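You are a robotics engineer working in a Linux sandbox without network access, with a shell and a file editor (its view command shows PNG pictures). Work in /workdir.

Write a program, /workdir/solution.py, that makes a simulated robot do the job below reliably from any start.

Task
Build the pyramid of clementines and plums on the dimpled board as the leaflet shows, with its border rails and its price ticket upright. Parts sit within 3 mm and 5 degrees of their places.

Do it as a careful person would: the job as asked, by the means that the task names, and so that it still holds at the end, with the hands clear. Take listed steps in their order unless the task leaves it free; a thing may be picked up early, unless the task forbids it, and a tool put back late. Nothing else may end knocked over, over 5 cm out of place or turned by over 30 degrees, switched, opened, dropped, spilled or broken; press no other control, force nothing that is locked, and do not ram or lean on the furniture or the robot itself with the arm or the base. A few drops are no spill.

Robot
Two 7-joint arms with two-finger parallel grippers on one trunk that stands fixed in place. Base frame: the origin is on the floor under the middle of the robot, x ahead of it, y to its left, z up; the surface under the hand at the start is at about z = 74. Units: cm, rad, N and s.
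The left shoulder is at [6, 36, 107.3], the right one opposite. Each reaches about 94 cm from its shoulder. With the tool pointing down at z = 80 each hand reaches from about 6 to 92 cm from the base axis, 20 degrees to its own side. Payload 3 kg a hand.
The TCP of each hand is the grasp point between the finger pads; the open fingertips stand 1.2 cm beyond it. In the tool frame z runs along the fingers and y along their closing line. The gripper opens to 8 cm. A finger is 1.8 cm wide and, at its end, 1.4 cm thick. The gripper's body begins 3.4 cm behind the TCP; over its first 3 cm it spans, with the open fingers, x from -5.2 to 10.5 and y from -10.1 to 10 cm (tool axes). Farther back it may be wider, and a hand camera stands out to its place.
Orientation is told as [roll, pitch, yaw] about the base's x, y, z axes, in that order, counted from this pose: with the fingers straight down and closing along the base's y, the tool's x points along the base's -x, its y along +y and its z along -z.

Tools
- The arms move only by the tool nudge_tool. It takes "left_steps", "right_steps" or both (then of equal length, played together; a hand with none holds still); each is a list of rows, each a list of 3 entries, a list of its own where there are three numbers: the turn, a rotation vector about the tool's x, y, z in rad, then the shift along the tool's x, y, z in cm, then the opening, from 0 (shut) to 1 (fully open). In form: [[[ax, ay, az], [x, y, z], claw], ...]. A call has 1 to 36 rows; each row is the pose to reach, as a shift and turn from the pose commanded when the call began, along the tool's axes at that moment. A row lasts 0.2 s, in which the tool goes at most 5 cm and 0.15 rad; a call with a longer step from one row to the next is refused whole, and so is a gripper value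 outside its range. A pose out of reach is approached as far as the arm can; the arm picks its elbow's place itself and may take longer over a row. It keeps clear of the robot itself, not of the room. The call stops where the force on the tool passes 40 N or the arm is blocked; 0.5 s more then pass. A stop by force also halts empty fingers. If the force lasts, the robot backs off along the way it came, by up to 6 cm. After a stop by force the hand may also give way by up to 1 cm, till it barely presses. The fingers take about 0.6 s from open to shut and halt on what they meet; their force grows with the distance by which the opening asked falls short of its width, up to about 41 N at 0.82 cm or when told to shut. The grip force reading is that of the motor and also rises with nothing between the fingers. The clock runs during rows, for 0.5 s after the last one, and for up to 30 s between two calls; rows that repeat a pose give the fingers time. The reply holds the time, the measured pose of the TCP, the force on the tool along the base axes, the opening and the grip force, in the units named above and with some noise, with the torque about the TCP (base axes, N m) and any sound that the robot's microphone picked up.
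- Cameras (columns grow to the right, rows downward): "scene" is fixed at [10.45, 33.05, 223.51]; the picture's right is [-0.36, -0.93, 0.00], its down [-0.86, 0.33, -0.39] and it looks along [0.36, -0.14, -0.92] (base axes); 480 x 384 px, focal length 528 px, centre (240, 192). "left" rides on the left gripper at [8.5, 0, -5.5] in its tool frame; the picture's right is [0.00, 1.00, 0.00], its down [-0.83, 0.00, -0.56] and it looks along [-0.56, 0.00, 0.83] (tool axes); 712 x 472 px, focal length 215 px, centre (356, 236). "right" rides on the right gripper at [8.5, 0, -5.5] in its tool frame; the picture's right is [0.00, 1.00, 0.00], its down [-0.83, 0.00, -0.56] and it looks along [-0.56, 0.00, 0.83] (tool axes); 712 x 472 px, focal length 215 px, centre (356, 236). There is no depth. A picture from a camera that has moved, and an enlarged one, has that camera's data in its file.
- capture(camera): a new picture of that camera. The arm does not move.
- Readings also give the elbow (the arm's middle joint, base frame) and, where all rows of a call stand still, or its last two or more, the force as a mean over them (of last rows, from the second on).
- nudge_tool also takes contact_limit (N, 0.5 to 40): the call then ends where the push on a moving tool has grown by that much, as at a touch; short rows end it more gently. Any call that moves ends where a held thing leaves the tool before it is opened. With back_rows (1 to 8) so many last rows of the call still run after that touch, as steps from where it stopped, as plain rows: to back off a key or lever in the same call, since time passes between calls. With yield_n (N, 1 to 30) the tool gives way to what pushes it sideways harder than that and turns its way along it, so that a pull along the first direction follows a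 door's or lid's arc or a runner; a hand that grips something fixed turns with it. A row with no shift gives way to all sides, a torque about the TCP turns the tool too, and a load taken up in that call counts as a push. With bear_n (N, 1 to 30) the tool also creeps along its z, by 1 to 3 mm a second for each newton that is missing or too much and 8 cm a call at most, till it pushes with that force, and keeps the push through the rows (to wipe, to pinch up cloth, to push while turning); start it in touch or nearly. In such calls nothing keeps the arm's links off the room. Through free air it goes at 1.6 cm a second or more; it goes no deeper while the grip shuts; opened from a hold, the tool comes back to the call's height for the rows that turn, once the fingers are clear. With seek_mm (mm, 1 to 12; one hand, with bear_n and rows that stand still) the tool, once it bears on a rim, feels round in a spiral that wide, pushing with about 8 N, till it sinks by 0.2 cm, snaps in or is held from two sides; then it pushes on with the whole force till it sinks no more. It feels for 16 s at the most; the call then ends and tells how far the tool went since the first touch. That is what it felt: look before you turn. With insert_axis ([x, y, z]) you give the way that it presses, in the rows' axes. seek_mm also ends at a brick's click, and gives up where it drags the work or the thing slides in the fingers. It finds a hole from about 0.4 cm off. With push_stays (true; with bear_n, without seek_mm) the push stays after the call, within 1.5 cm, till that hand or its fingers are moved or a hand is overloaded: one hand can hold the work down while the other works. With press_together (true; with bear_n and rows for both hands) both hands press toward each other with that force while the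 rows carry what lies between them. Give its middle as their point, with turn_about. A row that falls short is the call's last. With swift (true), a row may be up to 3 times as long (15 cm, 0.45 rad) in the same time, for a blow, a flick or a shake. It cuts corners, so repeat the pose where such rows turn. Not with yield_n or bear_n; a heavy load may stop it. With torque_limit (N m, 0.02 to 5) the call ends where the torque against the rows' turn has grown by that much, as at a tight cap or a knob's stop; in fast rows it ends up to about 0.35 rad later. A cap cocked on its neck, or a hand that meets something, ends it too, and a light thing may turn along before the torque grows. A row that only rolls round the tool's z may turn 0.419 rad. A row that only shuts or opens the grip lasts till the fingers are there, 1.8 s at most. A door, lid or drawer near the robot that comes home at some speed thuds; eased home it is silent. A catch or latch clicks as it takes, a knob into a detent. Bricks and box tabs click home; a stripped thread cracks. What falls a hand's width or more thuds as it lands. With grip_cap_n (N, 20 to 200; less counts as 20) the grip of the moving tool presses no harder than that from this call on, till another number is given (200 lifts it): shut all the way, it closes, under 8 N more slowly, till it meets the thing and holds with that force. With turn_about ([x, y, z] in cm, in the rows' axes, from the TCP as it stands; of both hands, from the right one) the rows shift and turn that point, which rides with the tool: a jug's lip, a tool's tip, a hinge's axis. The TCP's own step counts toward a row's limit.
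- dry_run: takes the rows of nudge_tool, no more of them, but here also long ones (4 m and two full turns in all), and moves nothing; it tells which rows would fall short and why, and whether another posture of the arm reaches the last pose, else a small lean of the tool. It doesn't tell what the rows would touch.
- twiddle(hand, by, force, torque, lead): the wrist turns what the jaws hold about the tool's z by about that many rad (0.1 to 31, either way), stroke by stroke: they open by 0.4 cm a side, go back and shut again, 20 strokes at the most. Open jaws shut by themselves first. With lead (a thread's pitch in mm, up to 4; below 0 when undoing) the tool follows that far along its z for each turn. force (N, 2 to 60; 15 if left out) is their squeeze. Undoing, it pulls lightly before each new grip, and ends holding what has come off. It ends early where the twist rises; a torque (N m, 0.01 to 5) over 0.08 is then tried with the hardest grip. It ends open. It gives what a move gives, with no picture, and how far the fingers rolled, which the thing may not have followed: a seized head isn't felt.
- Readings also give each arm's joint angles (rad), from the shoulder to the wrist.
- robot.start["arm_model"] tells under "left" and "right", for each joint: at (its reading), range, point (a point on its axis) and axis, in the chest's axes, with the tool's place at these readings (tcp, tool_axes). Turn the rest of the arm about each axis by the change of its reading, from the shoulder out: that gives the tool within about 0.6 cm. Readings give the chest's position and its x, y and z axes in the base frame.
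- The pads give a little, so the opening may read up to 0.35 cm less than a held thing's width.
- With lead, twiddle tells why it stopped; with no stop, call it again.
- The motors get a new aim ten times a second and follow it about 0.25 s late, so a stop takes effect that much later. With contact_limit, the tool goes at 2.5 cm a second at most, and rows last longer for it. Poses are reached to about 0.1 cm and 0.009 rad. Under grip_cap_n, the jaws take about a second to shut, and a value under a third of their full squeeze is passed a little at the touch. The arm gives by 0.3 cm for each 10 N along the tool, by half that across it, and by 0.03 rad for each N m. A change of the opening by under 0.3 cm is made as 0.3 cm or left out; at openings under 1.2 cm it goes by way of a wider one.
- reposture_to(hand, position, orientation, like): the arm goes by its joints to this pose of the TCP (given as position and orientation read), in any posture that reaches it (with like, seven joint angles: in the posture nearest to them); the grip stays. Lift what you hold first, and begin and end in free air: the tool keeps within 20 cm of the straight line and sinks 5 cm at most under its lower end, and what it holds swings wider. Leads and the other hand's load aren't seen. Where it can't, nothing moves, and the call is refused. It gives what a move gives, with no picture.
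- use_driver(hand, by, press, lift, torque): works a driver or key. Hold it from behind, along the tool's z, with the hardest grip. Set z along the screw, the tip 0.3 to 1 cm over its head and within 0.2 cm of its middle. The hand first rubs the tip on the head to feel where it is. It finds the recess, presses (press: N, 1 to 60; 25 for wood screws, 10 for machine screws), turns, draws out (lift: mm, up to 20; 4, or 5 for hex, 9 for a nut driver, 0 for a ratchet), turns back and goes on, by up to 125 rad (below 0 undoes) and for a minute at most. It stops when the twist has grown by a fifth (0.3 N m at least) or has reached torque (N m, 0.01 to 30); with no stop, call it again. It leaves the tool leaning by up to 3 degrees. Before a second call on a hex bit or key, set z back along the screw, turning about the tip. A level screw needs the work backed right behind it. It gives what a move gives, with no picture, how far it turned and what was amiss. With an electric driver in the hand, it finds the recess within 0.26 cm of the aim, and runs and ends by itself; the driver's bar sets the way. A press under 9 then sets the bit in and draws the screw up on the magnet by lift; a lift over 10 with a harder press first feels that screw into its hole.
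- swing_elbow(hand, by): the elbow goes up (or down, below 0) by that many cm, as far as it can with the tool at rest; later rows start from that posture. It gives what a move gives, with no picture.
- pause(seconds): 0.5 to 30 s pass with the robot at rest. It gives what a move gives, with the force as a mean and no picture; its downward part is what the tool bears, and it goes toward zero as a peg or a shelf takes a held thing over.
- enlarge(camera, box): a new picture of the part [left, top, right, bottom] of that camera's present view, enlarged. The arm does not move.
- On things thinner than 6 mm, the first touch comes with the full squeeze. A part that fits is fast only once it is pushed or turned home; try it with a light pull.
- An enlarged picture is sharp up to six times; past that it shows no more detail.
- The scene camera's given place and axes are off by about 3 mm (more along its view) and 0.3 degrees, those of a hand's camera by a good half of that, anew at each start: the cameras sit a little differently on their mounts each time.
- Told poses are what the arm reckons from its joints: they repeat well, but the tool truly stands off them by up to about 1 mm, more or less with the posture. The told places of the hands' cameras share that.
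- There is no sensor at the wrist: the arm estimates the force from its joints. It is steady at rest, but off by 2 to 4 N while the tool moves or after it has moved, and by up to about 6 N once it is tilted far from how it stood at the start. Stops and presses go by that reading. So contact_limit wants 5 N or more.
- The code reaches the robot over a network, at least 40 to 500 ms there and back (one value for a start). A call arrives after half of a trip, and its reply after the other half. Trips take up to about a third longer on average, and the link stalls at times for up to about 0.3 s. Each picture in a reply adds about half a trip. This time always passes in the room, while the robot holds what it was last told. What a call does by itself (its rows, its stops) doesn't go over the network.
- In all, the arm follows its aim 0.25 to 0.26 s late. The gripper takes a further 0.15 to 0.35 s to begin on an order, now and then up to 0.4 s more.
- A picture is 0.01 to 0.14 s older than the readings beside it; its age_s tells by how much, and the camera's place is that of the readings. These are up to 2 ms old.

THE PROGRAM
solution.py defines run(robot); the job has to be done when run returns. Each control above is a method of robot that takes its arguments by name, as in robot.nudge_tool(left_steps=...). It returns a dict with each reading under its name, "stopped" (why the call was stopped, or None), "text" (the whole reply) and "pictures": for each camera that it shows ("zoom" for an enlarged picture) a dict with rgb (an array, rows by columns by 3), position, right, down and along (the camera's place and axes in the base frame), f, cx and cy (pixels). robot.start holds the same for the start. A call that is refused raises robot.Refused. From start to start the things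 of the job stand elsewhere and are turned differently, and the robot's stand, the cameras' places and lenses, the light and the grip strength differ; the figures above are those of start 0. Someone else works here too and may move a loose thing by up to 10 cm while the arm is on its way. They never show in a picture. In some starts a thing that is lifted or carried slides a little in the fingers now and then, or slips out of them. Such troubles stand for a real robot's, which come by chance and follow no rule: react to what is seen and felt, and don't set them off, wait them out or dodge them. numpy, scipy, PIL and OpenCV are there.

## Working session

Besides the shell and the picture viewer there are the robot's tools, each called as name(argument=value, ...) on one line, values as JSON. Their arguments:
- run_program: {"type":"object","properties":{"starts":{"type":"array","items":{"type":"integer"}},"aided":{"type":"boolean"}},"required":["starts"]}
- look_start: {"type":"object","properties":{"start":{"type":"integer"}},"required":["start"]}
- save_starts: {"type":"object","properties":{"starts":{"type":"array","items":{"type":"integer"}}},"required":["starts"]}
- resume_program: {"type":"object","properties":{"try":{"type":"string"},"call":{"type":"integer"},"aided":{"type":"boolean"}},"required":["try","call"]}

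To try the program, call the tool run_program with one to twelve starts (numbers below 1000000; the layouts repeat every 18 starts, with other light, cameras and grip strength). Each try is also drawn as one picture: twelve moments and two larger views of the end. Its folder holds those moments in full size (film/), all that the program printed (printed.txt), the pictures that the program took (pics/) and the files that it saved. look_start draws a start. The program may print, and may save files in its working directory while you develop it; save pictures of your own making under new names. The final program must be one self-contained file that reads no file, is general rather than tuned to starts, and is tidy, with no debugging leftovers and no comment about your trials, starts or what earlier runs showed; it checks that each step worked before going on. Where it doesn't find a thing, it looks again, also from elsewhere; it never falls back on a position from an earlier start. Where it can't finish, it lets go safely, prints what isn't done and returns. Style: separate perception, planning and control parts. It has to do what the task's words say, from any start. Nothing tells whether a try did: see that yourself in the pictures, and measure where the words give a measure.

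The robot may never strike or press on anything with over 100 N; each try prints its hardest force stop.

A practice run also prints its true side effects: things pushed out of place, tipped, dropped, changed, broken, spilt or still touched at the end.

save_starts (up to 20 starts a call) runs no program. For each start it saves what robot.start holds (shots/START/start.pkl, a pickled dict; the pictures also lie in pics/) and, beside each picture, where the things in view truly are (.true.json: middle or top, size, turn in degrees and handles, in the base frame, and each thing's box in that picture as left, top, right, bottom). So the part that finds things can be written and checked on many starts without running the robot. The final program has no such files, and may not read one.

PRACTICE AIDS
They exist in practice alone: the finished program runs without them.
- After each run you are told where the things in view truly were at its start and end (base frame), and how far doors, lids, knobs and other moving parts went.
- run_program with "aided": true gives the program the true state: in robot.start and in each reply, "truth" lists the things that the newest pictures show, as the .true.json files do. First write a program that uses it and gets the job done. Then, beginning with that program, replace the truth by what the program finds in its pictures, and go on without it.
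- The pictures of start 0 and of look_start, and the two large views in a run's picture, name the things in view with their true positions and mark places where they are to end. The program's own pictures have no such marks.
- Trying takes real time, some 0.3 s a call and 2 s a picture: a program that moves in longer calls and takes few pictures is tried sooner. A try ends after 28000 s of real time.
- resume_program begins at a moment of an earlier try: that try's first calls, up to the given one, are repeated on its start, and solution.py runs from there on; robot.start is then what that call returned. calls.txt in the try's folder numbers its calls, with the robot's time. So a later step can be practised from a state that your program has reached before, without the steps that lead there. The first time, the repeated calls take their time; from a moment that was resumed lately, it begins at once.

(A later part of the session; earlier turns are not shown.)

```bash
cd /workdir && cat src/d_scene.py
```

```text
# ======================================================================================================
# Perception: keeping track of the things
# ======================================================================================================

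PARTS = {kind: sum(place.kind == kind for place in PLACES) for kind in WIDTH}
SIDEWAYS = [(x, y, 0, 0, 0, 0) for x, y in ((1.2, 0), (-1.2, 0), (0, 1.2), (0, -1.2))]
SLIDES = sorted(((x, 0, z, 0, pitch, 0) for x in (0, 1.1, -1.1, 2.2, -2.2) for z in (0, -0.7)
                 for pitch in (0, 0.12, -0.12, 0.26, -0.26)), key=lambda slide: norm(np.array(slide) * [1, 1, 1, 9, 9, 9]))[1:]


def in_sight(thing, view, others):
    """The share of the thing's edges that a view shows."""
    points = thing.pose.out(edges_from(thing, view.pose.p)[:, 0])
    return view.sees(points, solids_of(others, thing)).mean()


class Scene:
    def __init__(self):
        self.table = self.leaflet = self.board = self.last_seen = None
        self.things = []

    def loose(self, kind=None):
        return [thing for thing in self.things if thing.kind in ([kind] if kind else PARTS)
                and not thing.place and not thing.hold]

    def placed(self):
        return [thing for thing in self.things if thing.place]

    def empty(self, places):
        return [place for place in places if not any(thing.place is place for thing in self.things)]

    def missing(self, kind=None):
        kinds = [kind] if kind else PARTS
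        return sum(PARTS[k] for k in kinds) - sum(thing.kind in kinds for thing in self.things)

    def on_board(self, thing):
        return self.board.solids[0].distance(thing.pose.p * [1, 1, 0] + Z * TABLE_Z) < 0.5

    def space(self, but=None):
        return Space(self.table, [thing for thing in self.things if thing is not but and not thing.hold])

    def forget(self, thing):
        note("lost", thing.kind, thing.pose.p)
        self.things.remove(thing)
        self.last_seen = thing.pose.p

    def seat(self, thing, place):
        thing.pose, thing.hold, thing.place = self.board.pose @ place.pose, None, place

    def move_board(self, pose):
        self.board.pose = pose
        for thing in self.placed():
            self.seat(thing, thing.place)

    def find_setting(self, views):
        """The table and the leaflet."""
        self.table = find_table(views)
        if self.table:
            for view in views[-2:]:
                set_balance(view, self.table)
            self.leaflet = find_leaflet(views, self.table)
        self.things = [self.leaflet] if self.leaflet else []
        return bool(self.leaflet)

    def refine_setting(self, views):
        fit(self.table, views, self.things, reaches=(1.0, 0.5, 0.3))
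        self.leaflet.pose = Pose(self.leaflet.pose.p, self.table.pose.R)
        fit(self.leaflet, views, self.things, ON_A_LEVEL[:3] + NO_TURN, (1.0, 0.6, 0.3))

    def find_board(self, views):
        found = find_board(views, self.table, [self.leaflet], [thing.place for thing in self.placed()])
        if found and self.board:
            self.move_board(found.pose)
        elif found:
            self.board = found
            self.things.append(found)
        return bool(found)

    def discover(self, views):
        """Searches the views for the parts that are not accounted for.  One that lies in its place counts as placed."""
        heights = (2.8, 4.8, 7.2) if self.placed() else (2.8,)
        known = len(self.things)
        for kind in FRUITS:
            if self.missing(kind):
                self.things += find_fruits(kind, self.missing(kind), views, self.table, self.things, heights)
        for kind in RAILS:
            if self.missing(kind):
                self.things += find_rails(kind, self.missing(kind), views, self.table, self.things)
        note("found", [(t.kind, t.pose.p.round(1).tolist()) for t in self.things[known:]][:3])
        if self.missing("ticket"):
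            self.things = [thing for thing in self.things if thing.kind != "holder"]
            self.things += find_ticket(views, self.table, self.things) or []
        for place in self.empty(PLACES):
            for thing in self.loose(place.kind):
                if place.miss(self.board, thing.pose)[0] < 1.2 and self.sits(place, views, thing):
                    self.seat(thing, place)

    def track_board(self, view):
        before = self.board.pose
        support = refit(self.board, [view], self.things, (1, 1, 0.03, 1e-4, 1e-4, 0.1), SIDEWAYS, riders=self.placed())
        change = before.inv() @ self.board.pose
        if support < 0.85 or norm(change.p) > 0.3: note("  board", support, change.p, np.degrees(change.yaw))
        self.move_board(Pose.level(*self.board.pose.p, self.board.pose.yaw) if support > 0.55 else before)
        return support > 0.55

    def track_held(self, thing, view):
        """Finds how the part really lies between the fingers."""
        thing.pose = view.tool @ thing.hold
        if thing.kind in FRUITS:
            support = refit(thing, [view], self.things, (0.3, 0.1, 0.3) + NO_TURN, [], (0.9, 0.5, 0.3, 0.15))
        else:
            support = refit(thing, [view], self.things, (0.5, 0.1, 0.3, 0.003, 0.08, 0.01), SLIDES, (0.8, 0.5, 0.3, 0.15, 0.1))
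        change = (view.tool @ thing.hold).inv() @ thing.pose
        if thing.kind not in FRUITS or support < 0.6 or norm(change.p) > 0.3: note("  held", support, change.p, np.degrees(rotation_vector(change.R)))
        if support > 0.45:
            thing.hold = view.tool.inv() @ thing.pose
        thing.pose = view.tool @ thing.hold
        return support > 0.45

    def track_loose(self, view, wanted=None, enough=0.7):
        """Brings the loose parts near the camera up to date, and looks for those that are no longer where they were.
        The wanted one has to show enough of its edges."""
        count = len(self.things)
        for thing in self.loose():
            if thing is wanted or norm(thing.pose.p - view.pose.p) < 28 and in_sight(thing, view, self.things) > 0.7:
                before, fruit = thing.pose, thing.kind in FRUITS
                support = refit(thing, [view], self.things, (1, 1, 0.3) + NO_TURN if fruit else ON_A_LEVEL,
                                SIDEWAYS if thing is wanted else [], (0.9,) + REACHES)
                coloured = not fruit or colour_share(thing, [view], self.things) > 0.6
                if thing is wanted and (support < 0.85 or norm(thing.pose.p - before.p) > 0.5 or not fruit) or support < 0.3 or not coloured: note("  loose", thing.kind, support, coloured, thing.pose.p - before.p)
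                if support < (enough if thing is wanted else 0.2 if fruit else 0.4) or not coloured:
                    self.forget(thing)
                elif support < 0.7 and thing is not wanted:
                    thing.pose = before
        if len(self.things) < count:
            self.discover([view])

    def sits(self, place, views, but):
        """Whether the views show the right part at a place."""
        thing, fruit = Thing(place.kind, self.board.pose @ place.pose), place.kind in FRUITS
        others = [other for other in self.things if other is not but]
        support = fit(thing, views, others, (0.5, 0.5, 0.3) + NO_TURN if fruit else (0.3, 0.3, 0.3, 0.01, 0.03, 0.03))[0]
        distance, angle = place.miss(self.board, thing.pose)
        share = colour_share(thing, views, others) if fruit else 1
        if not fruit or support < 0.7 or share < 0.7 or distance > 0.25: note("  sits", place.kind, support, share, distance, np.degrees(angle))
        return support > 0.35 and share > 0.6 and distance < (0.6 if fruit else 0.3) and angle < np.radians(4)

    def inspect(self, views):
        """Forgets the placed parts that the views do not show in their places."""
        for thing in self.placed():
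            covered = max(in_sight(thing, view, self.things) for view in views) < 0.6
            if thing.kind in FRUITS and colour_share(thing, views, self.things) < 0.4 \
                    or not covered and not self.sits(thing.place, views, thing):
                self.forget(thing)
```

```bash
cd /workdir && cat src/e_plan.py
```

```text
# ======================================================================================================
# Planning: stances of the hand, the room around the arm, and routes
# ======================================================================================================
# A stance is (x, y, z, yaw, lean x, lean y): fingers down, turned by yaw, then pointing towards the lean.
# A side is 1 for the left arm and -1 for the right one.

def stance_axes(stances):
    stances = np.asarray(stances, float)
    return turn(stances[..., 5:6] * X - stances[..., 4:5] * Y) @ turn(stances[..., 3:4] * Z) @ FINGERS_DOWN


def stance_pose(stance):
    return Pose(stance[:3], stance_axes(stance))


def bearing(side, points):
    return np.arctan2(points[..., 1] - side * SHOULDER[1], points[..., 0] - SHOULDER[0])


def stance_of(side, pose):
    """The stance of a tool pose, with the yaw as the wrist gets there."""
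    lean = unit(pose.R[:2, 2]) * np.arccos(np.clip(-pose.R[2, 2], -1, 1))
    yaw = Pose(pose.p, turn([-lean[1], lean[0], 0]) @ pose.R @ FINGERS_DOWN).yaw
    middle = bearing(side, pose.p) + side * WRIST_TURN.mean()
    return np.array([*pose.p, middle + wrap(yaw - middle), *lean])


def moved(stances, shift):
    return stances + np.concatenate(np.broadcast_arrays(shift, np.zeros(3)), -1)


def drawn_back(stances, distance):
    return moved(stances, -distance * stance_axes(stances)[..., 2])


def between(a, b, step, turn_step):
    """Stances from just after a up to b."""
    count = int(max(norm(b[:3] - a[:3]) / step, norm(b[3:] - a[3:]) / turn_step)) + 1
    return a + np.outer(np.arange(1, count + 1) / count, b - a)


def arm_balls(side, stances):
    """The wrist's middle, and the centres and radii of balls that cover the wrist and the forearm."""
    tcp, along = stances[:, :3], stance_axes(stances)[:, :, 2]
    ahead = unit((tcp - WRIST_BACK * along - SHOULDER * [1, side, 1]) * [1, 1, 0])
    forearm = unit(ahead - 0.5 * Z)
    across = unit(forearm - along * (forearm * along).sum(-1, keepdims=True))
    wrist, inwards = tcp - WRIST_BACK * along - WRIST_ASIDE * across, side * np.cross(along, across)
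    balls = [(tcp - back * along, 4.6) for back in (12.5, 15, 17.5, 20, 23, 26)]
    balls += [(wrist + 4.4 * across, 5.0), (wrist, 5.6), (wrist + 4 * inwards, 5.6), (wrist + 8 * inwards, 5.4),
              (wrist + 7 * inwards - 7 * forearm, 5.0), (wrist - 16 * forearm, 7.0)]
    return wrist, np.stack([centre for centre, _ in balls], 1), np.array([radius for _, radius in balls])


def ease(side, stances):
    """1 or more where the arm is at ease, falling to 0 at the end of its reach."""
    stretch = norm(arm_balls(side, stances)[0] - SHOULDER * [1, side, 1])
    twist = side * (stances[:, 3] - bearing(side, stances))
    return np.min([(stretch - STRETCH[0]) / 3, (STRETCH[1] - stretch) / 2,
                   (twist - WRIST_TURN[0]) / 0.3, (WRIST_TURN[1] - twist) / 0.3], axis=0)


def strain(side, stances):
    spare = ease(side, stances)
    return np.where(spare < 0, np.inf, ramp(spare, 1, 0))


def crowding_of(share):
    """0 with a full share of the berth, growing as it shrinks, and fast once a touch is likely."""
    return 5 * np.maximum(1 - share, 0) ** 2 + 60 * np.maximum(0.15 - share, 0)


class Space:
    """What the arm has to keep clear of, each solid with the berth that it should be given."""

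    FAR = 4.0

    def __init__(self, table, things):
        depth, width = TABLE_HALF
        room = [(Box.span(both(99), both(99), (-9, 0)), 1.4), (Box.span((depth, 99), both(99), (0, 99)), 1.4)]
        for side in (-1, 1):
            room += [(Box.span((-depth - 15, depth), (side * (width + 2), side * 99), (0, 12)), 1.6),
                     (Box.span((depth - 16, depth), (side * (width + 1), side * 99), (0, 30)), 1.6)]
        self.obstacles = [(solid.placed(table.pose), berth) for solid, berth in room]
        for thing in things:
            berth = 1.6 if thing.kind == "leaflet" else 0.5 if thing.place or thing.kind == "board" else 0.9
            self.obstacles += [(solid, berth) for solid in thing.solids]
        self.table, self.things = table, things
        self.leaflet = next(thing for thing in things if thing.kind == "leaflet")

    def gaps(self, side, stances, gap, load=(), obstacles=None):
        """The distance, for each stance and each obstacle, of the arm and of the solids in its hand."""
        boxes = finger_solids(gap) + HAND_BODY + HAND_FITTINGS + [part for part in load if isinstance(part, Box)]
        parts = boxes + [part for part in load if isinstance(part, Ball)]
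        wire = np.concatenate([box.wire(0.7) for box in boxes])
        tcp, axes = stances[:, :3], stance_axes(stances)
        _, centres, radii = arm_balls(side, stances)
        middle = tcp - 5 * axes[:, :, 2]
        span = norm(wire + 5 * Z).max() + self.FAR
        gaps = []
        for solid, _ in obstacles or self.obstacles:
            least = np.minimum((solid.distance(centres) - radii).min(1), self.FAR)
            near = solid.distance(middle) < span
            if near.any():
                probes, radius = solid.probes()
                probes = (probes - tcp[near, None]) @ axes[near]
                found = [part.distance(probes).min(1) - radius for part in parts]
                if isinstance(solid, Box):
                    turned = axes[near].transpose(0, 2, 1)
                    found.append(solid.distance(tcp[near, None] + wire @ turned).min(1))
                    found += [solid.distance(tcp[near] + ball.centre @ turned) - ball.radius for ball in parts[len(boxes):]]
                least[near] = np.minimum(least[near], np.min(found, axis=0))
            gaps.append(least)
        return np.stack(gaps, 1)

    def crowding(self, side, stances, gap, load=()):
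        return crowding_of((self.gaps(side, stances, gap, load) / [berth for _, berth in self.obstacles]).min(1))

    def near_wall(self, side, a, b, gap, load=()):
        return self.gaps(side, between(a, b, 1.5, 0.1), gap, load, self.obstacles[1:2]).min() < 2.0

    def route(self, side, start, goal, gap, load=()):
        """Stances that lead to the goal over the things on the table, or None."""
        goods = Box.span(both(99), both(99), (0, 5.7)).placed(self.table.pose)
        obstacles = self.obstacles + [(goods, 0.3)]
        berths = 1.0 + np.array([berth for _, berth in obstacles])
        ends = np.array([start, goal])
        end_gaps = self.gaps(side, ends, gap, load, obstacles)
        nodes = np.concatenate([ends, self.detours(start), self.detours(goal)])
        nodes = nodes[np.isfinite(strain(side, nodes)) | (np.arange(len(nodes)) < 2)]
        costs = norm((nodes[:, None] - nodes) * [1, 1, 1.3, 8, 15, 15]) + 0.5

        def shortfall(stances):
            gaps = self.gaps(side, stances, gap, load, obstacles)
            slack = 0.12 * norm(stances[:, None, :3] - ends[:, :3])[..., None] - 0.1
            needed = np.minimum(berths, (end_gaps + slack).min(1))
            return np.where((gaps < np.minimum(needed, 0.3 * berths)).any(1), np.inf, np.maximum(needed - gaps, 0).max(1))

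        blocked = 2 + np.flatnonzero(np.isinf(shortfall(nodes[2:])))
        costs[blocked] = costs[:, blocked] = np.inf
        checked = set()
        while True:
            total, before = dijkstra(costs, indices=1, return_predecessors=True)
            if not np.isfinite(total[0]):
                return None
            chain = [0]
            while chain[-1] != 1:
                chain.append(before[chain[-1]])
            legs = [leg for leg in zip(chain, chain[1:]) if leg not in checked]
            if not legs:
                return nodes[chain[1:]]
            for a, b in legs:
                stances = between(nodes[a], nodes[b], 1.2, 0.1)
                beyond = np.isinf(strain(side, stances[3:])).any()
                costs[a, b] = costs[b, a] = np.inf if beyond else costs[a, b] + 40 * shortfall(stances).max()
                checked |= {(a, b), (b, a)}

    def detours(self, stance):
        """Stances above, beside and short of a stance, which lead round the leaflet and over the pyramid."""
        x, y, _ = self.leaflet.pose.into(stance[:3])
        aside = (0, 4 * np.sign(y), 9 * np.sign(y)) if x > -14 and abs(y) > LEAFLET_HALF - 5 else (0,)
        shifts = [self.leaflet.pose.R @ (back, out, 0) for back in {0, min(-14 - x, 0)} for out in aside]
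        nodes = [moved(stance, shift + Z * rise) for shift in shifts for rise in (0, 3.5, 7, 12)]
        return np.array([node for node in nodes if (node != stance).any()] + [drawn_back(stance, 6)])

    def way_out(self, point):
        """The step by which a hand above a point gets out into the open."""
        x, y, _ = self.leaflet.pose.into(point)
        return self.leaflet.pose.R @ (-1.0, 5.0 * np.sign(y), 1.0) if x > -3 else self.leaflet.pose.R @ (-2.0, 0, 3.0)


# ======================================================================================================
# Planning: how to take a part and how to put it down
# ======================================================================================================

HALF_TURN = Pose.level(0, 0, 0, np.pi)
FRUIT_DEPTH = 0.5
APPROACH = 4.5
HOPELESS = 16.0
LONGEST_PULL = 4.2


class Move:
    """A stance at which the fingers open to gap or shut from it; hold is the part's pose in the tool frame.
    The way leads there; from its last stance, the gate, the hand looks at its work."""

    def __init__(self, stance, way, gap, hold, cost):
        self.stance, self.way, self.gate, self.gap, self.hold, self.cost = stance, way, way[-1], gap, hold, cost


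def best_stance(space, side, stances, costs, gap, bound=np.inf):
    """The index and cost of the best stance under the bound, with the room on the way in and out counted in."""
    stations = [(stances, 1.0), (drawn_back(stances, APPROACH), 0.4), (moved(stances, Z * APPROACH), 0.3),
                (drawn_back(stances, APPROACH / 2), 0.2)]
    costs = costs + np.max([strain(side, station) for station, _ in stations], axis=0)
    best, order = None, np.argsort(costs)
    for first in range(0, len(order), 32):
        batch = order[first:first + 32]
        for station, weight in stations:
            batch = batch[costs[batch] < bound]
            if len(batch):
                costs[batch] += weight * space.crowding(side, station[batch], gap)
        if len(batch) and costs[batch].min() < bound:
            best = batch[np.argmin(costs[batch])]
            bound = costs[best]
    return best, bound


def preference(now, failed=()):
    """The cost of stances: for turning away from the present one, and for being like those that failed."""
    def cost(stances):
        change = norm(stances[:, 3:] - now[3:])
        likeness = sum(ramp(norm((stances - stance) * [0.1, 0.1, 0.1, 1, 2, 2]), 0.7, 0.2) for stance in failed)
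        return 0.12 * change + 0.2 * (change > 0.06) + 1.5 * likeness
    return cost


def attitudes(first_yaw, leans, ways):
    """Rows of (yaw, lean x, lean y) all round."""
    leans = [(0, 0)] + [lean * np.array([np.cos(way), np.sin(way)]) for lean in np.radians(leans)
                        for way in first_yaw + np.arange(ways) * 2 * np.pi / ways]
    return np.array([[yaw, *lean] for yaw in wrap(first_yaw, np.pi / 12) + degrees(-270, 270, 15) for lean in leans])


def round_stances(centre, rows, inside):
    """Stances of these attitudes that bring the point inside, of the tool frame, to the centre."""
    stances = np.column_stack([np.tile(centre, (len(rows), 1)), rows])
    return moved(stances, -(stance_axes(stances) @ np.asarray(inside)[..., None])[..., 0])


def plan_fruit_take(space, side, fruit, bias, last=None):
    """Takes the best of a grid of attitudes.  In a tight corner, the best of several parts of the grid are
    reshaped for more room.  last is an earlier plan to start from."""
    middle = Z * FRUIT_DEPTH

    def best_of(rows, gap, price, bound):
        stances = round_stances(fruit.pose.p, rows, middle)
        costs = price + 2 * norm(rows[:, 1:]) + bias(stances)
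        best, cost = best_stance(space, side, stances, costs, gap, bound)
        return None if best is None else Move(stances[best], [drawn_back(stances[best], APPROACH)], gap, Pose(middle), cost)

    if last:
        move = best_of(last.stance[None, 3:], last.gap, 0, 2.0) if len(last.way) == 1 else thread_in(space, side, fruit, last)
        if move and move.cost < max(last.cost + 2, 2.0):
            return move
    grid = attitudes(0.0, (12, 24, 35), 8)
    move = best_of(grid, 7.2, 0, 1.5) or best_of(grid, 5.9, 0.6, 1.8)
    if move:
        return move
    sector = np.floor(grid[:, 0] / np.radians(45))
    seeds = filter(None, (best_of(grid[sector == k], 7.2, 0, 200) for k in np.unique(sector)))
    for seed in sorted(seeds, key=lambda seed: seed.cost)[:5]:
        option = thread_in(space, side, fruit, seed)
        option.cost += bias(option.stance[None])[0]
        if option.cost < (move.cost if move else HOPELESS):
            move = option
        if move and move.cost < 3.0:
            break
    return move


def thread_in(space, side, fruit, seed):
    """Reshapes a way to a fruit for the most room.  The unknowns are the hand's attitude, the fruit's place between
    the fingers, and how far the gate lies off the straight way back."""
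    gap, way_out = FULL_GAP - 0.1, space.way_out(fruit.pose.p)
    obstacles = space.obstacles + [(fruit.solids[0], 0.6)]
    berths = np.array([berth for _, berth in obstacles])
    usual, scales = np.array([0, 0, 0, 0, 0, FRUIT_DEPTH] + [0] * 6), np.array([9, .5, .5, .4, 2, .6, 5, 5, 4, .7, .5, .5])
    low = np.array([-9, -1.1, -1.1, -0.3, -1.1, 0.1, -4, -4, -2, -1, -1, -1])
    high = np.array([9, 1.1, 1.1, 0.3, 1.1, 0.7, 4, 4, 2, 1, 1, 1])

    def stations(rows):
        grips = round_stances(fruit.pose.p, rows[:, :3], rows[:, 3:6])
        gates = drawn_back(grips, APPROACH) + rows[:, 6:]
        return np.stack([grips + share * (gates - grips) for share in np.linspace(0, 1, 5)]
                        + [moved(gates, share * way_out) for share in (0.3, 0.6, 1.0)], 1)

    def shares(rows):
        """The share of each berth that is kept at each station, by the arm and by the fruit on its way out."""
        stances = stations(rows).reshape(-1, 6)
        kept = space.gaps(side, stances, gap, obstacles=obstacles) / berths
        centres = stances[:, :3] + stance_axes(stances)[:, :, 2] * FRUIT_DEPTH
        carried = [(solid.distance(centres) - FRUIT_R + 0.5) / 0.9 for solid, _ in space.obstacles[1:]]
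        return np.column_stack([kept, np.min(carried, axis=0), 0.3 + ease(side, stances)]).reshape(len(rows), -1)

    def misfit(rows):
        return np.column_stack([np.maximum(1 - shares(rows), 0) ** 2, 0.25 * (rows - usual) / scales])

    def slopes(row):
        values = misfit(row + np.vstack([np.zeros(12), np.diag(scales * 2e-3)]))
        return (values[1:] - values[0]).T / (scales * 2e-3)

    row = np.array([*seed.stance[3:], *seed.hold.p, *(seed.gate - drawn_back(seed.stance, APPROACH))])
    row = least_squares(lambda r: misfit(r[None])[0], np.clip(row, low + 1e-3, high - 1e-3), slopes, (low, high),
                        x_scale=np.minimum(scales, 1), ftol=3e-3, max_nfev=30).x
    way = stations(row[None])[0]
    cost = 1.0 + 2 * norm(row[1:3]) + crowding_of(shares(row[None]).min()) + strain(side, way).max()
    return Move(way[0], [way[-1], way[4]], gap, Pose(row[3:6]), cost)


def plank_holds(kind):
    """Ways to hold a rail or the ticket, the best first: shifted along it, higher, pitched about the closing line."""
    if kind == "ticket":
        heights, shifts, pitches = (TICKET_TOP - 0.3,), (0, -1.5, 1.5, -2.7, 2.7), (0, -15, 15, -28, 28)
    else:
        heights, shifts, pitches = (RAIL_TOP - 0.35, RAIL_TOP), (-1.8, 0, -3.5, 2.5, -5.5), (0, -12, 12, -24, 24)
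    holds = [(Pose((-shift, 0, height), turn(Y * np.radians(pitch)) @ FINGERS_DOWN).inv(), 0.3 * (j + k) + abs(pitch) / 12)
             for j, height in enumerate(heights) for k, shift in enumerate(shifts) for pitch in pitches]
    return sorted(holds, key=lambda option: option[1])


def plank_stances(side, pose, hold):
    return np.array([stance_of(side, end @ hold.inv()) for end in (pose, pose @ HALF_TURN)])


def plan_plank_take(space, side, plank, target, bias):
    """A rail or the ticket has to be taken in such a way that it can then be put at the target."""
    move, width = None, WIDTH[plank.kind]
    for hold, price in plank_holds(plank.kind):
        put = price < (move.cost if move else HOPELESS) and plan_put(space, side, plank.kind, hold, target, bias)
        stances = plank_stances(side, plank.pose, hold)
        for spare, extra in ((2.0, 0), (1.2, 0.2), (0.7, 0.6)) if put else ():
            costs = price + extra + put.cost + bias(stances)
            best, cost = best_stance(space, side, stances, costs, width + spare, move.cost if move else 2 * HOPELESS)
            if best is not None and cost - put.cost < HOPELESS:
                move = Move(stances[best], [moved(stances[best], Z * APPROACH)], width + spare, hold, cost)
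    return move


def plan_take(space, side, thing, target, bias, last=None):
    """The space is that without the thing."""
    if thing.kind in FRUITS:
        return plan_fruit_take(space, side, thing, bias, last)
    return plan_plank_take(space, side, thing, target, bias)


def plan_put(space, side, kind, hold, target, bias):
    """How to put down a part that is held so.  Where the fingers have no room, a fruit is let go a little higher."""
    gap, hover = max(WIDTH[kind] + 0.7, 1.4), 2.2 if kind == "ticket" else APPROACH
    if kind in FRUITS:
        stances = round_stances(target.p, attitudes(target.yaw, (16,), 8), hold.p)
        drops = np.repeat((0.1, 0.4, 0.7, 1.0, 1.4, 1.9, 2.4), len(stances))
        stances = moved(np.tile(stances, (7, 1)), np.outer(drops, Z))
        costs = drops + 1.5 * norm(stances[:, 4:])
    else:
        stances, costs = plank_stances(side, target, hold), 0
    best, cost = best_stance(space, side, stances, costs + bias(stances), gap, HOPELESS)
    return None if best is None else Move(stances[best], [moved(stances[best], Z * hover)], gap, hold, cost)


def plan_pull(table, leaflet, board, places, limit):
    """The shift of the board away from the leaflet that gives the hand room at those of the places that need it."""
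    space, away = Space(table, [leaflet]), -leaflet.pose.R[:, 0]
    pulls = np.arange(0, max(limit, 0) + 0.01, 0.1)
    costs = 0.1 * pulls + 0.5 * (pulls > 0)
    for place in (place for place in places if place.kind not in FRUITS):
        options = [space.crowding(side, moved(stance, np.outer(pulls, away)), WIDTH[place.kind] + 0.8)
                   for side in (1, -1) for stance in plank_stances(side, board.pose @ place.pose, plank_holds(place.kind)[0][0])]
        costs += np.min(options, axis=0)
    return away * pulls[np.argmin(costs)]
```

```bash
cd /workdir && cat src/f_control.py src/g_task.py
```

```text
# ======================================================================================================
# Control: moving one arm
# ======================================================================================================

ROW_TIME, ROWS_PER_CALL = 0.2, 30
TRAVEL_SPEED, CREEP_SPEED = 9.0, 2.4
TOUCH_FORCE, GENTLE_GRIP, FIRM_GRIP = 8.0, 20, 200


class Arm:
    def __init__(self, robot, side):
        self.robot, self.side, self.name = robot, side, "left" if side > 0 else "right"
        self.read(robot.start)
        self.camera, self.opening, self.load = Camera(), 1.0, None

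    def read(self, reply):
        axes = Rotation.from_euler("xyz", reply[self.name + "_orientation"]).as_matrix() @ FINGERS_DOWN
        self.pose, self.gap = Pose(reply[self.name + "_position"], axes), reply[self.name + "_finger_gap"]

    @property
    def stance(self):
        return stance_of(self.side, self.pose)

    def near(self, stance, distance=0.5, angle=0.05):
        off = self.stance - stance
        return norm(off[:3]) < distance and norm(off[3:]) < angle

    def send(self, poses, **options):
        """Plays rows to these poses and tells whether they ran to their end."""
        steps = [self.pose.inv() @ pose for pose in poses]
        rows = [[rotation_vector(step.R).tolist(), step.p.tolist(), self.opening] for step in steps]
        reply = self.robot.nudge_tool(**{self.name + "_steps": rows}, **options)
        self.read(reply)
        trace(self, reply, poses[-1])
        if reply["stopped"]:
            self.wait(1.5)
        return not reply["stopped"]

    def wait(self, seconds):
        self.read(self.robot.pause(seconds=seconds))

    def move(self, stances, **options):
        """Goes through the stances in straight lines, slowing down at each, and tells whether it got there."""
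        rows, here = [], self.stance
        for stance in stances:
            count = len(between(here, stance, TRAVEL_SPEED * ROW_TIME, 0.085)) + 1
            shares = np.arange(1, count + 1) / count
            rows += list(here + np.outer(shares ** 2 * (3 - 2 * shares), stance - here))
            here = stance
        for part in np.array_split(np.array(rows), -(-len(rows) // ROWS_PER_CALL)):
            if not self.send([stance_pose(row) for row in part], **options) or not self.near(part[-1], 1.5, 0.1):
                return False
        return True

    def creep(self, stance, limit=TOUCH_FORCE):
        """Goes slowly to a stance close by, and stops at a touch.  Returns by how much it fell short."""
        rows = between(self.stance, stance, CREEP_SPEED * ROW_TIME, 0.03)
        for part in np.array_split(rows, -(-len(rows) // ROWS_PER_CALL)):
            if not self.send([stance_pose(row) for row in part], contact_limit=limit):
                break
        return norm(self.pose.p - stance[:3])

    def open(self, gap):
        self.opening = min(gap / FULL_GAP, 1.0)
        if abs(self.gap - gap) > 0.15:
            self.send([self.pose])

    def shut(self, kind):
        self.opening = 0.0
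        self.send([self.pose] * 2, grip_cap_n=GENTLE_GRIP if kind in FRUITS else FIRM_GRIP)

    def holds(self, kind):
        """The pads give a little, and a fruit that is not quite in their middle leaves a smaller gap."""
        return self.opening == 0 and (0.75 if kind in FRUITS else 0.4) * WIDTH[kind] < self.gap < WIDTH[kind] + 0.35

    def look(self):
        picture = self.robot.capture(camera=self.name)["pictures"][self.name]
        return View(picture, self.camera, self.pose, self.gap)


# ======================================================================================================
# The task
# ======================================================================================================

MOST_SETBACKS, MOST_ROUNDS = 8, 70


class Unable(Exception):
    """The job cannot be carried on."""


class Job:
    def __init__(self, robot):
        self.arms = [Arm(robot, side) for side in (1, -1)]
        self.scene = Scene()
        self.failed, self.vacated = [], []
        self.setbacks, self.pulled, self.given_up_on = 0, 0.0, 0

    # ---- getting about -------------------------------------------------------------------------------

    def go(self, arm, stance):
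        """Goes to a stance by a free route, feeling its way where that runs close to the wall."""
        space = self.scene.space()
        load = [solid.placed(arm.load.hold) for solid in SOLIDS[arm.load.kind]] if arm.load else []
        route = space.route(arm.side, arm.stance, stance, arm.gap, load)
        if route is None:
            note("no route", arm.stance, stance)
            return False
        for goal in route:
            start = arm.stance
            if space.near_wall(arm.side, start, goal, arm.gap, load):
                if not arm.move([goal], contact_limit=1.5 * TOUCH_FORCE):
                    return False
            elif not arm.move([goal]):
                return False
        return True

    def park(self, arm):
        rest = np.array([36.0, 42.0 * arm.side, 108.0, 0, 0, 0])
        return arm.near(rest, 3, 0.3) or self.go(arm, rest)

    def travel(self, arm, stance):
        """Goes to a stance once the other arm is out of the way."""
        return all(self.park(other) for other in self.arms if other is not arm) and self.go(arm, stance)

    def bias(self, arm):
        return preference(arm.stance, self.failed)

    # ---- looking round -------------------------------------------------------------------------------

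    def view_of(self, point, height=20.0, yaw=0.0):
        """A view of a point of the table, from the nearest place above it where the hand is clear of the leaflet."""
        table, arm = self.scene.table.pose, self.arms[int(point[1] < 0)]
        x, y, _ = table.into(point)
        x = np.clip(x - 3, -TABLE_HALF[0], table.into(self.scene.leaflet.pose.p)[0] - 8)
        stance = np.array([*table.out((x, np.clip(y, -50, 50), height)), yaw, -0.2, 0])
        while ease(arm.side, stance[None])[0] < 1 and norm(stance[:2] - [40, 30 * arm.side]) > 2:
            stance[:2] += unit([40, 30 * arm.side] - stance[:2])
        self.travel(arm, stance)
        return arm.look()

    def overview(self):
        """A view of each half of the table."""
        views = []
        for arm in self.arms:
            x, y, _ = self.scene.table.pose.out((-6, 34 * arm.side, 0))
            self.go(arm, np.array([x, y, TABLE_Z + 33, 0, -0.25, 0]))
            views.append(arm.look())
        return views

    def survey(self):
        scene, views = self.scene, []
        for x, y, z in ((38, 28, 112), (32, 36, 118), (36, 22, 122)):
            for arm in self.arms:
                arm.move([np.array([x, y * arm.side, z, 0, 0, 0.0])])
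                views.append(arm.look())
            if scene.find_setting(views):
                break
        else:
            raise Unable("the table and the leaflet were not found")
        views += self.overview()
        if not scene.find_board(views):
            self.search_board()
        near = [view for arm in self.arms for view in self.calibrate(arm)]
        scene.refine_setting(views + near)
        scene.discover(views)
        note("survey", scene.table.pose.p, scene.leaflet.pose.p, scene.board.pose.p, np.degrees(scene.board.pose.yaw), "missing", scene.missing())

    def calibrate(self, arm):
        """Looks at the board with the hand turned three ways, which tells how its camera sits."""
        views = []
        for yaw in np.radians((45, -30, -105)):
            x, y, _ = self.scene.board.pose.p
            self.travel(arm, np.array([x - 2, y + 3 * arm.side, TABLE_Z + 17, arm.side * yaw, 0, 0]))
            views.append(arm.look())
        calibrate(arm.camera, self.scene.board, views, self.scene.things)
        note("calibrated", arm.camera.offset[:3], np.degrees(arm.camera.offset[3:]), self.scene.board.pose.p)
        return views

    def search_board(self):
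        around = self.scene.board.pose if self.scene.board else self.scene.table.pose
        for aside in (0, 14, -14):
            if self.scene.find_board([self.view_of(around.p + Y * aside, 24)]):
                return
        raise Unable("the board was not found")

    def search(self):
        """Looks for the missing parts: where one was last seen, on the board, and then all over the table."""
        scene = self.scene
        points = [scene.board.pose.p] + [scene.table.pose.out((x, y, 0)) for x, y in (
            (-12, 25), (12, 30), (12, 50), (-12, 48), (-12, -25), (12, -30), (12, -50), (-12, -48), (-20, 0))]
        if scene.last_seen is not None:
            points = [scene.last_seen] + sorted(points, key=lambda point: norm(point - scene.last_seen))
        for point in points:
            view = self.view_of(point)
            if norm((point - scene.board.pose.p)[:2]) < 12 and scene.track_board(view):
                scene.inspect([view])
            scene.track_loose(view)
            scene.discover([view])
            if not scene.missing():
                break
        self.given_up_on = scene.missing()

    def inspect(self):
        """Checks from both sides that all that was placed is still there."""
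        board = self.scene.board.pose.p
        views = [self.view_of(board + Y * aside - X * 4, 19) for aside in (8, -8)]
        if not all([self.scene.track_board(view) for view in views]):
            self.search_board()
        self.scene.inspect(views)

    # ---- taking a part -------------------------------------------------------------------------------

    def choose(self, things, target):
        """The one of the things that is easiest to bring to the target, the arm for it, and the move that takes it."""
        options = []
        for thing in sorted(things, key=lambda thing: norm(thing.pose.p - target.p)):
            for arm in sorted(self.arms, key=lambda arm: -arm.side * (thing.pose.p[1] + target.p[1] / 2)):
                move = plan_take(self.scene.space(thing), arm.side, thing, target, self.bias(arm))
                if move:
                    options.append((move.cost, thing, arm, move))
                    break
            if options and options[-1][0] < 1.5:
                break
        return min(options, key=lambda option: option[0])[1:] if options else None

    def enter(self, arm, move):
        """Brings the open hand to the gate of a move."""
        if not arm.near(move.gate, 2.5, 0.4) and not self.travel(arm, move.way[0]):
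            return False
        arm.open(move.gap)
        if len(move.way) > 1:
            return arm.creep(move.gate, 1.5 * TOUCH_FORCE) < 0.5
        return arm.near(move.gate, 0.2, 0.02) or arm.move([move.gate])

    def leave(self, arm, move):
        for stance in move.way[::-1]:
            if not (arm.creep(stance, 2 * TOUCH_FORCE) < 1.0 if len(move.way) > 1 else arm.move([stance])):
                return

    def grip(self, arm, kind, move):
        """Goes from the gate down to a part and shuts the fingers on it; if that fails, opens them and goes back."""
        if arm.creep(move.stance) < 0.35:
            arm.shut(kind)
        note("  gripped", arm.gap, arm.pose.p - move.stance[:3])
        if arm.holds(kind):
            return True
        self.failed.append(move.stance)
        arm.open(move.gap)
        self.leave(arm, move)
        return False

    def take(self, arm, thing, target, move):
        """Looks at the part from close by, in case it is not quite where it was, and lifts it."""
        scene = self.scene
        for _ in range(3):
            note(" take", thing.kind, show(move))
            if not self.enter(arm, move):
                self.failed.append(move.stance)
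                return False
            scene.track_loose(arm.look(), thing, max(0.7 - 0.1 * self.setbacks, 0.4))
            last, move = move, thing in scene.things and plan_take(scene.space(thing), arm.side, thing, target, self.bias(arm), move)
            if move and arm.near(move.gate, 1.2, 0.15):
                break
            if len(last.way) > 1:
                self.leave(arm, last)
            if not move:
                return False
        else:
            return False
        if not self.enter(arm, move) or not self.grip(arm, thing.kind, move):
            return False
        if thing.kind in RAILS and not scene.on_board(thing):
            self.vacated.append(thing.pose)
        arm.load, thing.hold = thing, move.hold.shifted(-Y * move.hold.p[1])
        if thing.kind in FRUITS and norm(move.stance[4:]) > 0.1:
            arm.move([moved(arm.stance, 0.6 * Z)])
        self.leave(arm, move)
        return self.still_holds(arm)

    def still_holds(self, arm):
        if arm.load and not arm.holds(arm.load.kind):
            arm.load.pose = arm.pose @ arm.load.hold
            self.scene.forget(arm.load)
            arm.load = None
            arm.wait(2.0)
        return bool(arm.load)

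    # ---- putting a part down -------------------------------------------------------------------------

    def line_up(self, arm, place):
        """Holds the part right above its place, as the camera sees both.  Returns the move that puts it there."""
        scene, thing, seen = self.scene, arm.load, False
        for _ in range(6):
            move = plan_put(scene.space(), arm.side, thing.kind, thing.hold, scene.board.pose @ place.pose, preference(arm.stance))
            if not move or seen and arm.near(move.gate, *((1.0, 0.05) if thing.kind in FRUITS else (0.25, 0.01))):
                return move
            note(" put", place.pose.p, show(move))
            arrived = arm.move([move.gate]) if arm.near(move.gate, 1.0, 0.1) else self.travel(arm, move.gate)
            if not self.still_holds(arm):
                return None
            if arrived:
                view = arm.look()
                thing.pose = view.tool @ thing.hold
                if not scene.track_board(view) and not scene.find_board([view]):
                    return None
                seen = scene.track_held(thing, view) or thing.kind in FRUITS
        return None

    def lower(self, arm, move, place):
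        """Lowers the part from the gate, and tells whether it has gone into its place."""
        thing = arm.load
        arm.move([moved(move.gate, -0.3 * Z)])
        short = arm.creep(move.stance)
        if short > 0.15: note("  lowered", arm.pose.p - move.stance[:3])
        if not self.still_holds(arm) or short > 0.4:
            return False
        if thing.kind in FRUITS:
            return True
        view = arm.look()
        if not (self.scene.track_held(thing, view) and self.scene.track_board(view)):
            return False
        distance, angle = place.miss(self.scene.board, thing.pose)
        note("  seated", distance, np.degrees(angle))
        return distance < 0.4 and angle < np.radians(3)

    def let_go(self, arm, gap):
        arm.load.pose, arm.load.hold, arm.load = arm.pose @ arm.load.hold, None, None
        arm.open(gap)
        arm.move([drawn_back(arm.stance, APPROACH)])

    def put(self, arm, place):
        """Puts the held part in its place, and looks whether it stays there.  It may still be held if that fails."""
        scene, thing = self.scene, arm.load
        for _ in range(4):
            move = self.line_up(arm, place)
            if not move:
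                return False
            if self.lower(arm, move, place):
                break
            if not arm.load:
                return False
            arm.move([moved(arm.stance, Z * (move.gate[2] - arm.pose.p[2]))])
            if not self.still_holds(arm):
                return False
        else:
            return False
        self.let_go(arm, move.gap)
        scene.seat(thing, place)
        view = arm.look()
        scene.track_board(view)
        if not scene.sits(place, [view], thing):
            scene.forget(thing)
        return thing in scene.things

    def set_down(self, arm, poses):
        """Puts the held part down at the first of the poses that can be reached; failing that, right below the hand."""
        thing = arm.load
        for pose in poses:
            move = plan_put(self.scene.space(), arm.side, thing.kind, thing.hold, pose, preference(arm.stance))
            if move and self.travel(arm, move.gate):
                goal = move.stance
                break
            if not self.still_holds(arm):
                return
        else:
            goal = moved(arm.stance, Z * (TABLE_Z + FINGER_TIP - arm.pose.p[2]))
        arm.creep(goal)
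        if self.still_holds(arm):
            self.let_go(arm, WIDTH[thing.kind] + 1.0)

    def free_spots(self, thing, *also):
        """Poses for a part at the spots that rails were taken from, where it has room for the fingers."""
        others = [other for other in self.scene.things if other is not thing] + list(also)
        spots = [Pose(spot.p + Z * FRUIT_R * (thing.kind in FRUITS), spot.R) for spot in self.vacated[::-1]]
        return [spot for spot in spots if all(Thing(thing.kind, spot).gap_to(other) > 2.0 for other in others)]

    # ---- building ------------------------------------------------------------------------------------

    def make_room(self):
        """The hand is too wide to work close to the leaflet, so the board is drawn a little away from it by its
        nearest rail.  Tells whether anything had to be done."""
        scene = self.scene
        pull = plan_pull(scene.table, scene.leaflet, scene.board, scene.empty(PLACES), LONGEST_PULL - self.pulled)
        handles = [rail for rail in scene.placed() if rail.kind in RAILS and (rail.pose.p - scene.board.pose.p) @ unit(pull) > 7]
        if not handles:
            return False
        note("pull", pull)
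        after = Thing("board", scene.board.pose.shifted(pull))
        for thing in scene.loose():
            spots = self.free_spots(thing, after)
            if spots and thing.gap_to(after) < min(0.6 if thing.kind in FRUITS else 2.2, thing.gap_to(scene.board) - 0.3):
                choice = self.choose([thing], spots[0])
                if choice and self.take(choice[1], thing, spots[0], choice[2]):
                    self.set_down(choice[1], spots)
                return True
        self.draw_board(handles[0], pull)
        return True

    def draw_board(self, rail, pull):
        scene = self.scene
        choice = self.choose([rail], rail.pose)
        if not choice or not self.enter(*choice[1:]):
            return
        arm = choice[1]
        move = scene.track_board(arm.look()) and plan_take(scene.space(rail), arm.side, rail, rail.pose, self.bias(arm))
        if move and self.enter(arm, move) and self.grip(arm, rail.kind, move):
            start = arm.pose.p
            arm.creep(moved(arm.stance, pull), 2.5 * TOUCH_FORCE)
            self.pulled += norm(arm.pose.p - start)
            scene.move_board(scene.board.pose.shifted((arm.pose.p - start) * [1, 1, 0]))
            arm.open(move.gap)
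            arm.move([moved(arm.stance, Z * APPROACH)])
            scene.track_board(arm.look())

    def next_place(self):
        """The nearest empty place of the first step that is not complete."""
        for step in STEPS:
            if self.scene.empty(step):
                return min(self.scene.empty(step), key=lambda place: self.scene.board.pose.out(place.pose.p)[0])
        return None

    def fill(self, place):
        """Brings a part to a place.  One that has come to lie on the board is taken before any other."""
        scene, target = self.scene, self.scene.board.pose @ place.pose
        things = scene.loose(place.kind)
        choice = self.choose([thing for thing in things if scene.on_board(thing)], target) or self.choose(things, target)
        if not choice:
            raise Unable("no %s %s" % (place.kind, "can be taken" if things else "was found"))
        thing, arm, move = choice
        if not self.take(arm, thing, target, move):
            return False
        origin = thing.pose
        if self.put(arm, place):
            return True
        if arm.load:
            self.failed.append(move.stance)
            self.set_down(arm, [origin] + self.free_spots(thing))
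            self.inspect()
        return False

    def build(self):
        scene = self.scene
        for _ in range(MOST_ROUNDS):
            checkpoint(self)
            place = self.next_place()
            if scene.missing() > self.given_up_on or place and not scene.loose(place.kind):
                self.search()
                place = self.next_place()
            if not place:
                self.inspect()
                if not self.next_place():
                    return
            elif self.setbacks < 5 and self.make_room() or not self.fill(place):
                self.setbacks += 1
                if self.setbacks > MOST_SETBACKS:
                    raise Unable("the %s could not be put in its place" % place.kind)
            else:
                self.setbacks, self.failed = 0, []
        raise Unable("parts keep leaving their places")

    def finish(self):
        """Lets go of anything that is still held, and takes the hands away."""
        for arm in self.arms:
            if arm.load:
                self.set_down(arm, self.free_spots(arm.load))
            if self.scene.leaflet and self.park(arm):
                arm.open(FULL_GAP)


def run(robot):
    job = Job(robot)
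    try:
        if not restore(job):
            job.survey()
        job.build()
        print("The pyramid is built.")
    except (Unable, robot.Refused) as reason:
        print("Not finished: %s.  Still to be placed: %s." % (reason, ", ".join(place.kind for place in job.scene.empty(PLACES))))
    job.finish()
```

```bash
cd /workdir && cat dev/hooks.py dev/load.py dev/build.py dev/cap.py dev/x1.py; ls runs; nproc; free -g
```

```text
# ---- development hooks ----
import pickle as _pk, os as _os
np.set_printoptions(precision=2, suppress=True, linewidth=250)
_S = {"t": 0.0, "n": 0}
RESTORE = None
def note(*a):
    print("[%d %.0f]" % (_S["n"], _S["t"]), *[round(float(x), 2) if isinstance(x, (float, np.floating)) else x for x in a])
def show(m):
    return "%s yaw %d lean %s gap %.1f hold %s cost %.2f" % (m.stance[:3], np.degrees(m.stance[3]), np.degrees(m.stance[4:]).round(), m.gap, m.hold.p, m.cost)
def trace(arm, reply, goal):
    _S["t"] = reply["t"]
    extra = [l for l in reply["text"].split("\n") if any(w in l for w in ("reach", "ound", "stop", "heard"))]
    if reply["stopped"] or extra:
        note("   !", arm.name, reply["stopped"], [e[:160] for e in extra], "off", arm.pose.p - goal.p, "F", reply[arm.name+"_contact_force"], "gap", arm.gap)
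_M = {1: [], -1: []}
def mounts(arm, view):
    m = CAMERA_MOUNT.inv() @ arm.pose.inv() @ view.told
    _M[arm.side].append([*(arm.pose.inv() @ view.told).p, *np.degrees(rotation_vector(m.R))])
def checkpoint(job):
    T = job.scene.things
    d = dict(table=(job.scene.table.pose.p, job.scene.table.pose.R), cams=[(a.camera.offset, a.camera.balance) for a in job.arms],
             things=[(t.kind, t.pose.p, t.pose.R, PLACES.index(t.place) if t.place else None) for t in T], n=_S["n"], t=_S["t"],
             vac=[(v.p, v.R) for v in job.vacated], pulled=job.pulled, last=job.scene.last_seen)
    _pk.dump(d, open("state_%03d.pkl" % _S["n"], "wb"))
    note("== placed", len(job.scene.placed()), "setbacks", job.setbacks, "missing", job.scene.missing())
def restore(job):
    if not RESTORE:
        return False
    d = _pk.loads(RESTORE); s = job.scene
    _S["n"] = d["n"]
    s.table = Thing("table", Pose(*d["table"])); s.things = []
    for k, p, R, pl in d["things"]:
        t = Thing(k, Pose(p, R)); t.place = None if pl is None else PLACES[pl]; s.things.append(t)
    s.leaflet = [t for t in s.things if t.kind == "leaflet"][0]; s.board = [t for t in s.things if t.kind == "board"][0]
    job.vacated = [Pose(*v) for v in d.get("vac", [])]; job.pulled = d.get("pulled", 0); s.last_seen = d.get("last")
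    for a, (o, b) in zip(job.arms, d["cams"]):
        a.camera.offset, a.camera.balance = o, b
        a.opening = a.gap / 8
    return True
class _Counted:
    def __init__(s, r): s.r = r; s.start = r.start; s.Refused = r.Refused
    def __getattr__(s, k):
        f = getattr(s.r, k)
        def g(**kw):
            _S["n"] += 1
            return f(**kw)
        return g
_run = run
def run(robot):
    import sys
    out = sys.stdout; sys.stdout = open("log.txt", "w", buffering=1)
    try:
        _run(_Counted(robot))
        for k in _M:
            if _M[k]: print("mount", np.median(_M[k], 0), np.std(_M[k], 0))
    finally:
        sys.stdout.close(); sys.stdout = out
        L = open("log.txt").read().split("\n")
        print("\n".join([l[:150] for l in L if any(w in l for w in ("lost", " ! ", "no route"))][:6] + [l[:200] for l in L if l.startswith(("Not", "The"))]))

    print("SUMMARY", _S["n"], "calls", round(_S["t"]), "s")
import pickle,glob,numpy as np
np.set_printoptions(precision=2,suppress=True,linewidth=200)
src=''.join(open(f).read() for f in sorted(glob.glob('/workdir/src/*.py')))
def note(*a): print(*a)
exec(compile(src,'solution','exec'),globals())
from PIL import Image
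_View=View
def View(d,cam,gap): return _View(d,cam,told_pose(d)@CAMERA_MOUNT.inv(),gap)
def survey(i):
    D=pickle.load(open(glob.glob(f'/workdir/runs/*_start{i}/survey.pkl')[0],'rb'))
    cams={'L':Camera(),'R':Camera()}
    V={k:View(D[k],cams[k[0]],8.0) for k in D}
    for k in V: V[k].rgb=D[k]['rgb']
    T={(t['name'],tuple(t['centre'])):t for k in D for t in D[k]['truth']}
    import json
    for c in ['scene','left','right']:
        for t in json.load(open(f'/workdir/shots/{i}/pics/000_{c}.true.json'))['things']: T[(t['name'],tuple(t['centre']))]=t
    return V,cams,list(T.values())
def draw(view,things,scale=2,box=None,reach=0.2):
    im=cv2.resize(view.rgb,None,fx=scale,fy=scale,interpolation=cv2.INTER_CUBIC)
    for t in things:
        s=Sighting(t,view,things,reach)
        if not s.count: continue
        px=view.project(s.points);m=s.misses(Pose(),view.pose)
        for p,w,e in zip(px,s.weights,m):
            c=(0,255,0) if w>.5 and abs(e)<.9 else (255,0,0)
            q=np.round((p+.5)*scale-.5).astype(int); im[q[1]:q[1]+1+(scale>1),q[0]:q[0]+1+(scale>1)]=c
    return im[::-1,::-1]
import json
def pic(path,cam,gap=8.0):
    d=json.load(open(path+'.json')); d['rgb']=np.array(Image.open(path+'.png').convert('RGB'))
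    v=View(d,cam,gap); v.rgb=d['rgb']; return v
def state(path):
    d=pickle.load(open(path,'rb')); s=Scene(); s.table=Thing("table",Pose(*d["table"]))
    for k,p,R,pl in d["things"]:
        t=Thing(k,Pose(p,R)); t.place=None if pl is None else PLACES[pl]; s.things.append(t)
    s.leaflet=[t for t in s.things if t.kind=="leaflet"][0]; s.board=[t for t in s.things if t.kind=="board"][0]
    cams={}
    for n,(o,b) in zip(('left','right'),d['cams']):
        cams[n]=Camera(); cams[n].offset,cams[n].balance=o,b
    return s,cams
import glob,sys
src=''.join(open(f).read() for f in sorted(glob.glob('/workdir/src/*.py')))+open('/workdir/dev/hooks.py').read()
for a in sys.argv[1:]:
    src+= '\nRESTORE=%r\n'%open(a,'rb').read() if a.endswith('.pkl') else '\n'+open(a).read()
compile(src,'s','exec'); open('/workdir/solution.py','w').write(src)
import glob,os
def captures(run):
    calls=[int(l.split()[0]) for l in open(run+'/calls.txt') if 'capture' in l]
    pics=sorted((f[:-4] for f in glob.glob(run+'/pics/*.png') if not os.path.basename(f).startswith('000')),key=lambda f:int(os.path.basename(f).split('_')[0]))
    return dict(zip(calls[-len(pics):],pics))
def run(robot):
    job = Job(robot); restore(job); sc = job.scene
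    D = {}
    def snap(name, arm, box=(296, 130, 416, 400)):
        r = robot.capture(camera=arm.name); D[name] = dict(r["pictures"][arm.name], tool=(arm.pose.p, arm.pose.R), gap=arm.gap)
        z = robot.enlarge(camera=arm.name, box=list(box)); D[name + "z"] = z["pictures"]["zoom"]
        T = [t for t in z.get("truth", []) + r.get("truth", []) if "ticket" in t["name"] or "board" in t["name"]]
        D[name]["truth"] = T
        print(name, arm.pose.p, [{k: v for k, v in t.items() if k != "box"} for t in T[:2]], {k: np.shape(v) if k == "rgb" else v for k, v in D[name + "z"].items() if k in ("rgb", "f", "cx", "cy")})
        _pk.dump(D, open("x1.pkl", "wb"))
        return View(r["pictures"][arm.name], arm.camera, arm.pose, arm.gap)
    place = PLACES[-1]; target = sc.board.pose @ place.pose
    thing, arm, move = job.choose(sc.loose("ticket"), target)
    job.enter(arm, move); snap("gate", arm)
    job.grip(arm, "ticket", move); snap("grip", arm)
    arm.load, thing.hold = thing, move.hold
    job.leave(arm, move); snap("lift", arm)
    put = plan_put(sc.space(), arm.side, "ticket", thing.hold, target, preference(arm.stance))
    aside = -0.52 * target.R[:, 1]
    job.travel(arm, moved(put.gate, aside)); v = snap("aside", arm); thing.pose = arm.pose @ thing.hold; sc.track_board(v)
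    put = plan_put(sc.space(), arm.side, "ticket", thing.hold, sc.board.pose @ place.pose, preference(arm.stance))
    arm.move([moved(put.gate, -0.7 * Z)]); snap("above", arm)
    print("short", arm.creep(moved(put.stance, -0.6 * Z)), arm.pose.p - put.stance[:3]); snap("down", arm)
    arm.open(1.4); arm.move([moved(arm.stance, 4 * Z)]); snap("left", arm)
    D["board"] = (sc.board.pose.p, sc.board.pose.R); _pk.dump(D, open("x1.pkl", "wb"))
    arm.move([moved(arm.stance, np.array([0, 0, 10.]))]); arm.move([np.array([*(arm.pose.p + [-4, 0, -6]), 0, 0, 0])]); snap("face", arm, (200, 60, 512, 300))
002_start1
003_start0
004_start0
005_start0
006_start17
007_start6
008_start0
008_start1
008_start2
008_start3
008_start4
008_start5
008_start6
008_start7
008_start8
009_start2
010_start0
011_start0
011_start2
012_start2
013_start2
2
               total        used        free      shared  buff/cache   available
Mem:               3           0           3           0           0           3
Swap:              0           0           0
```

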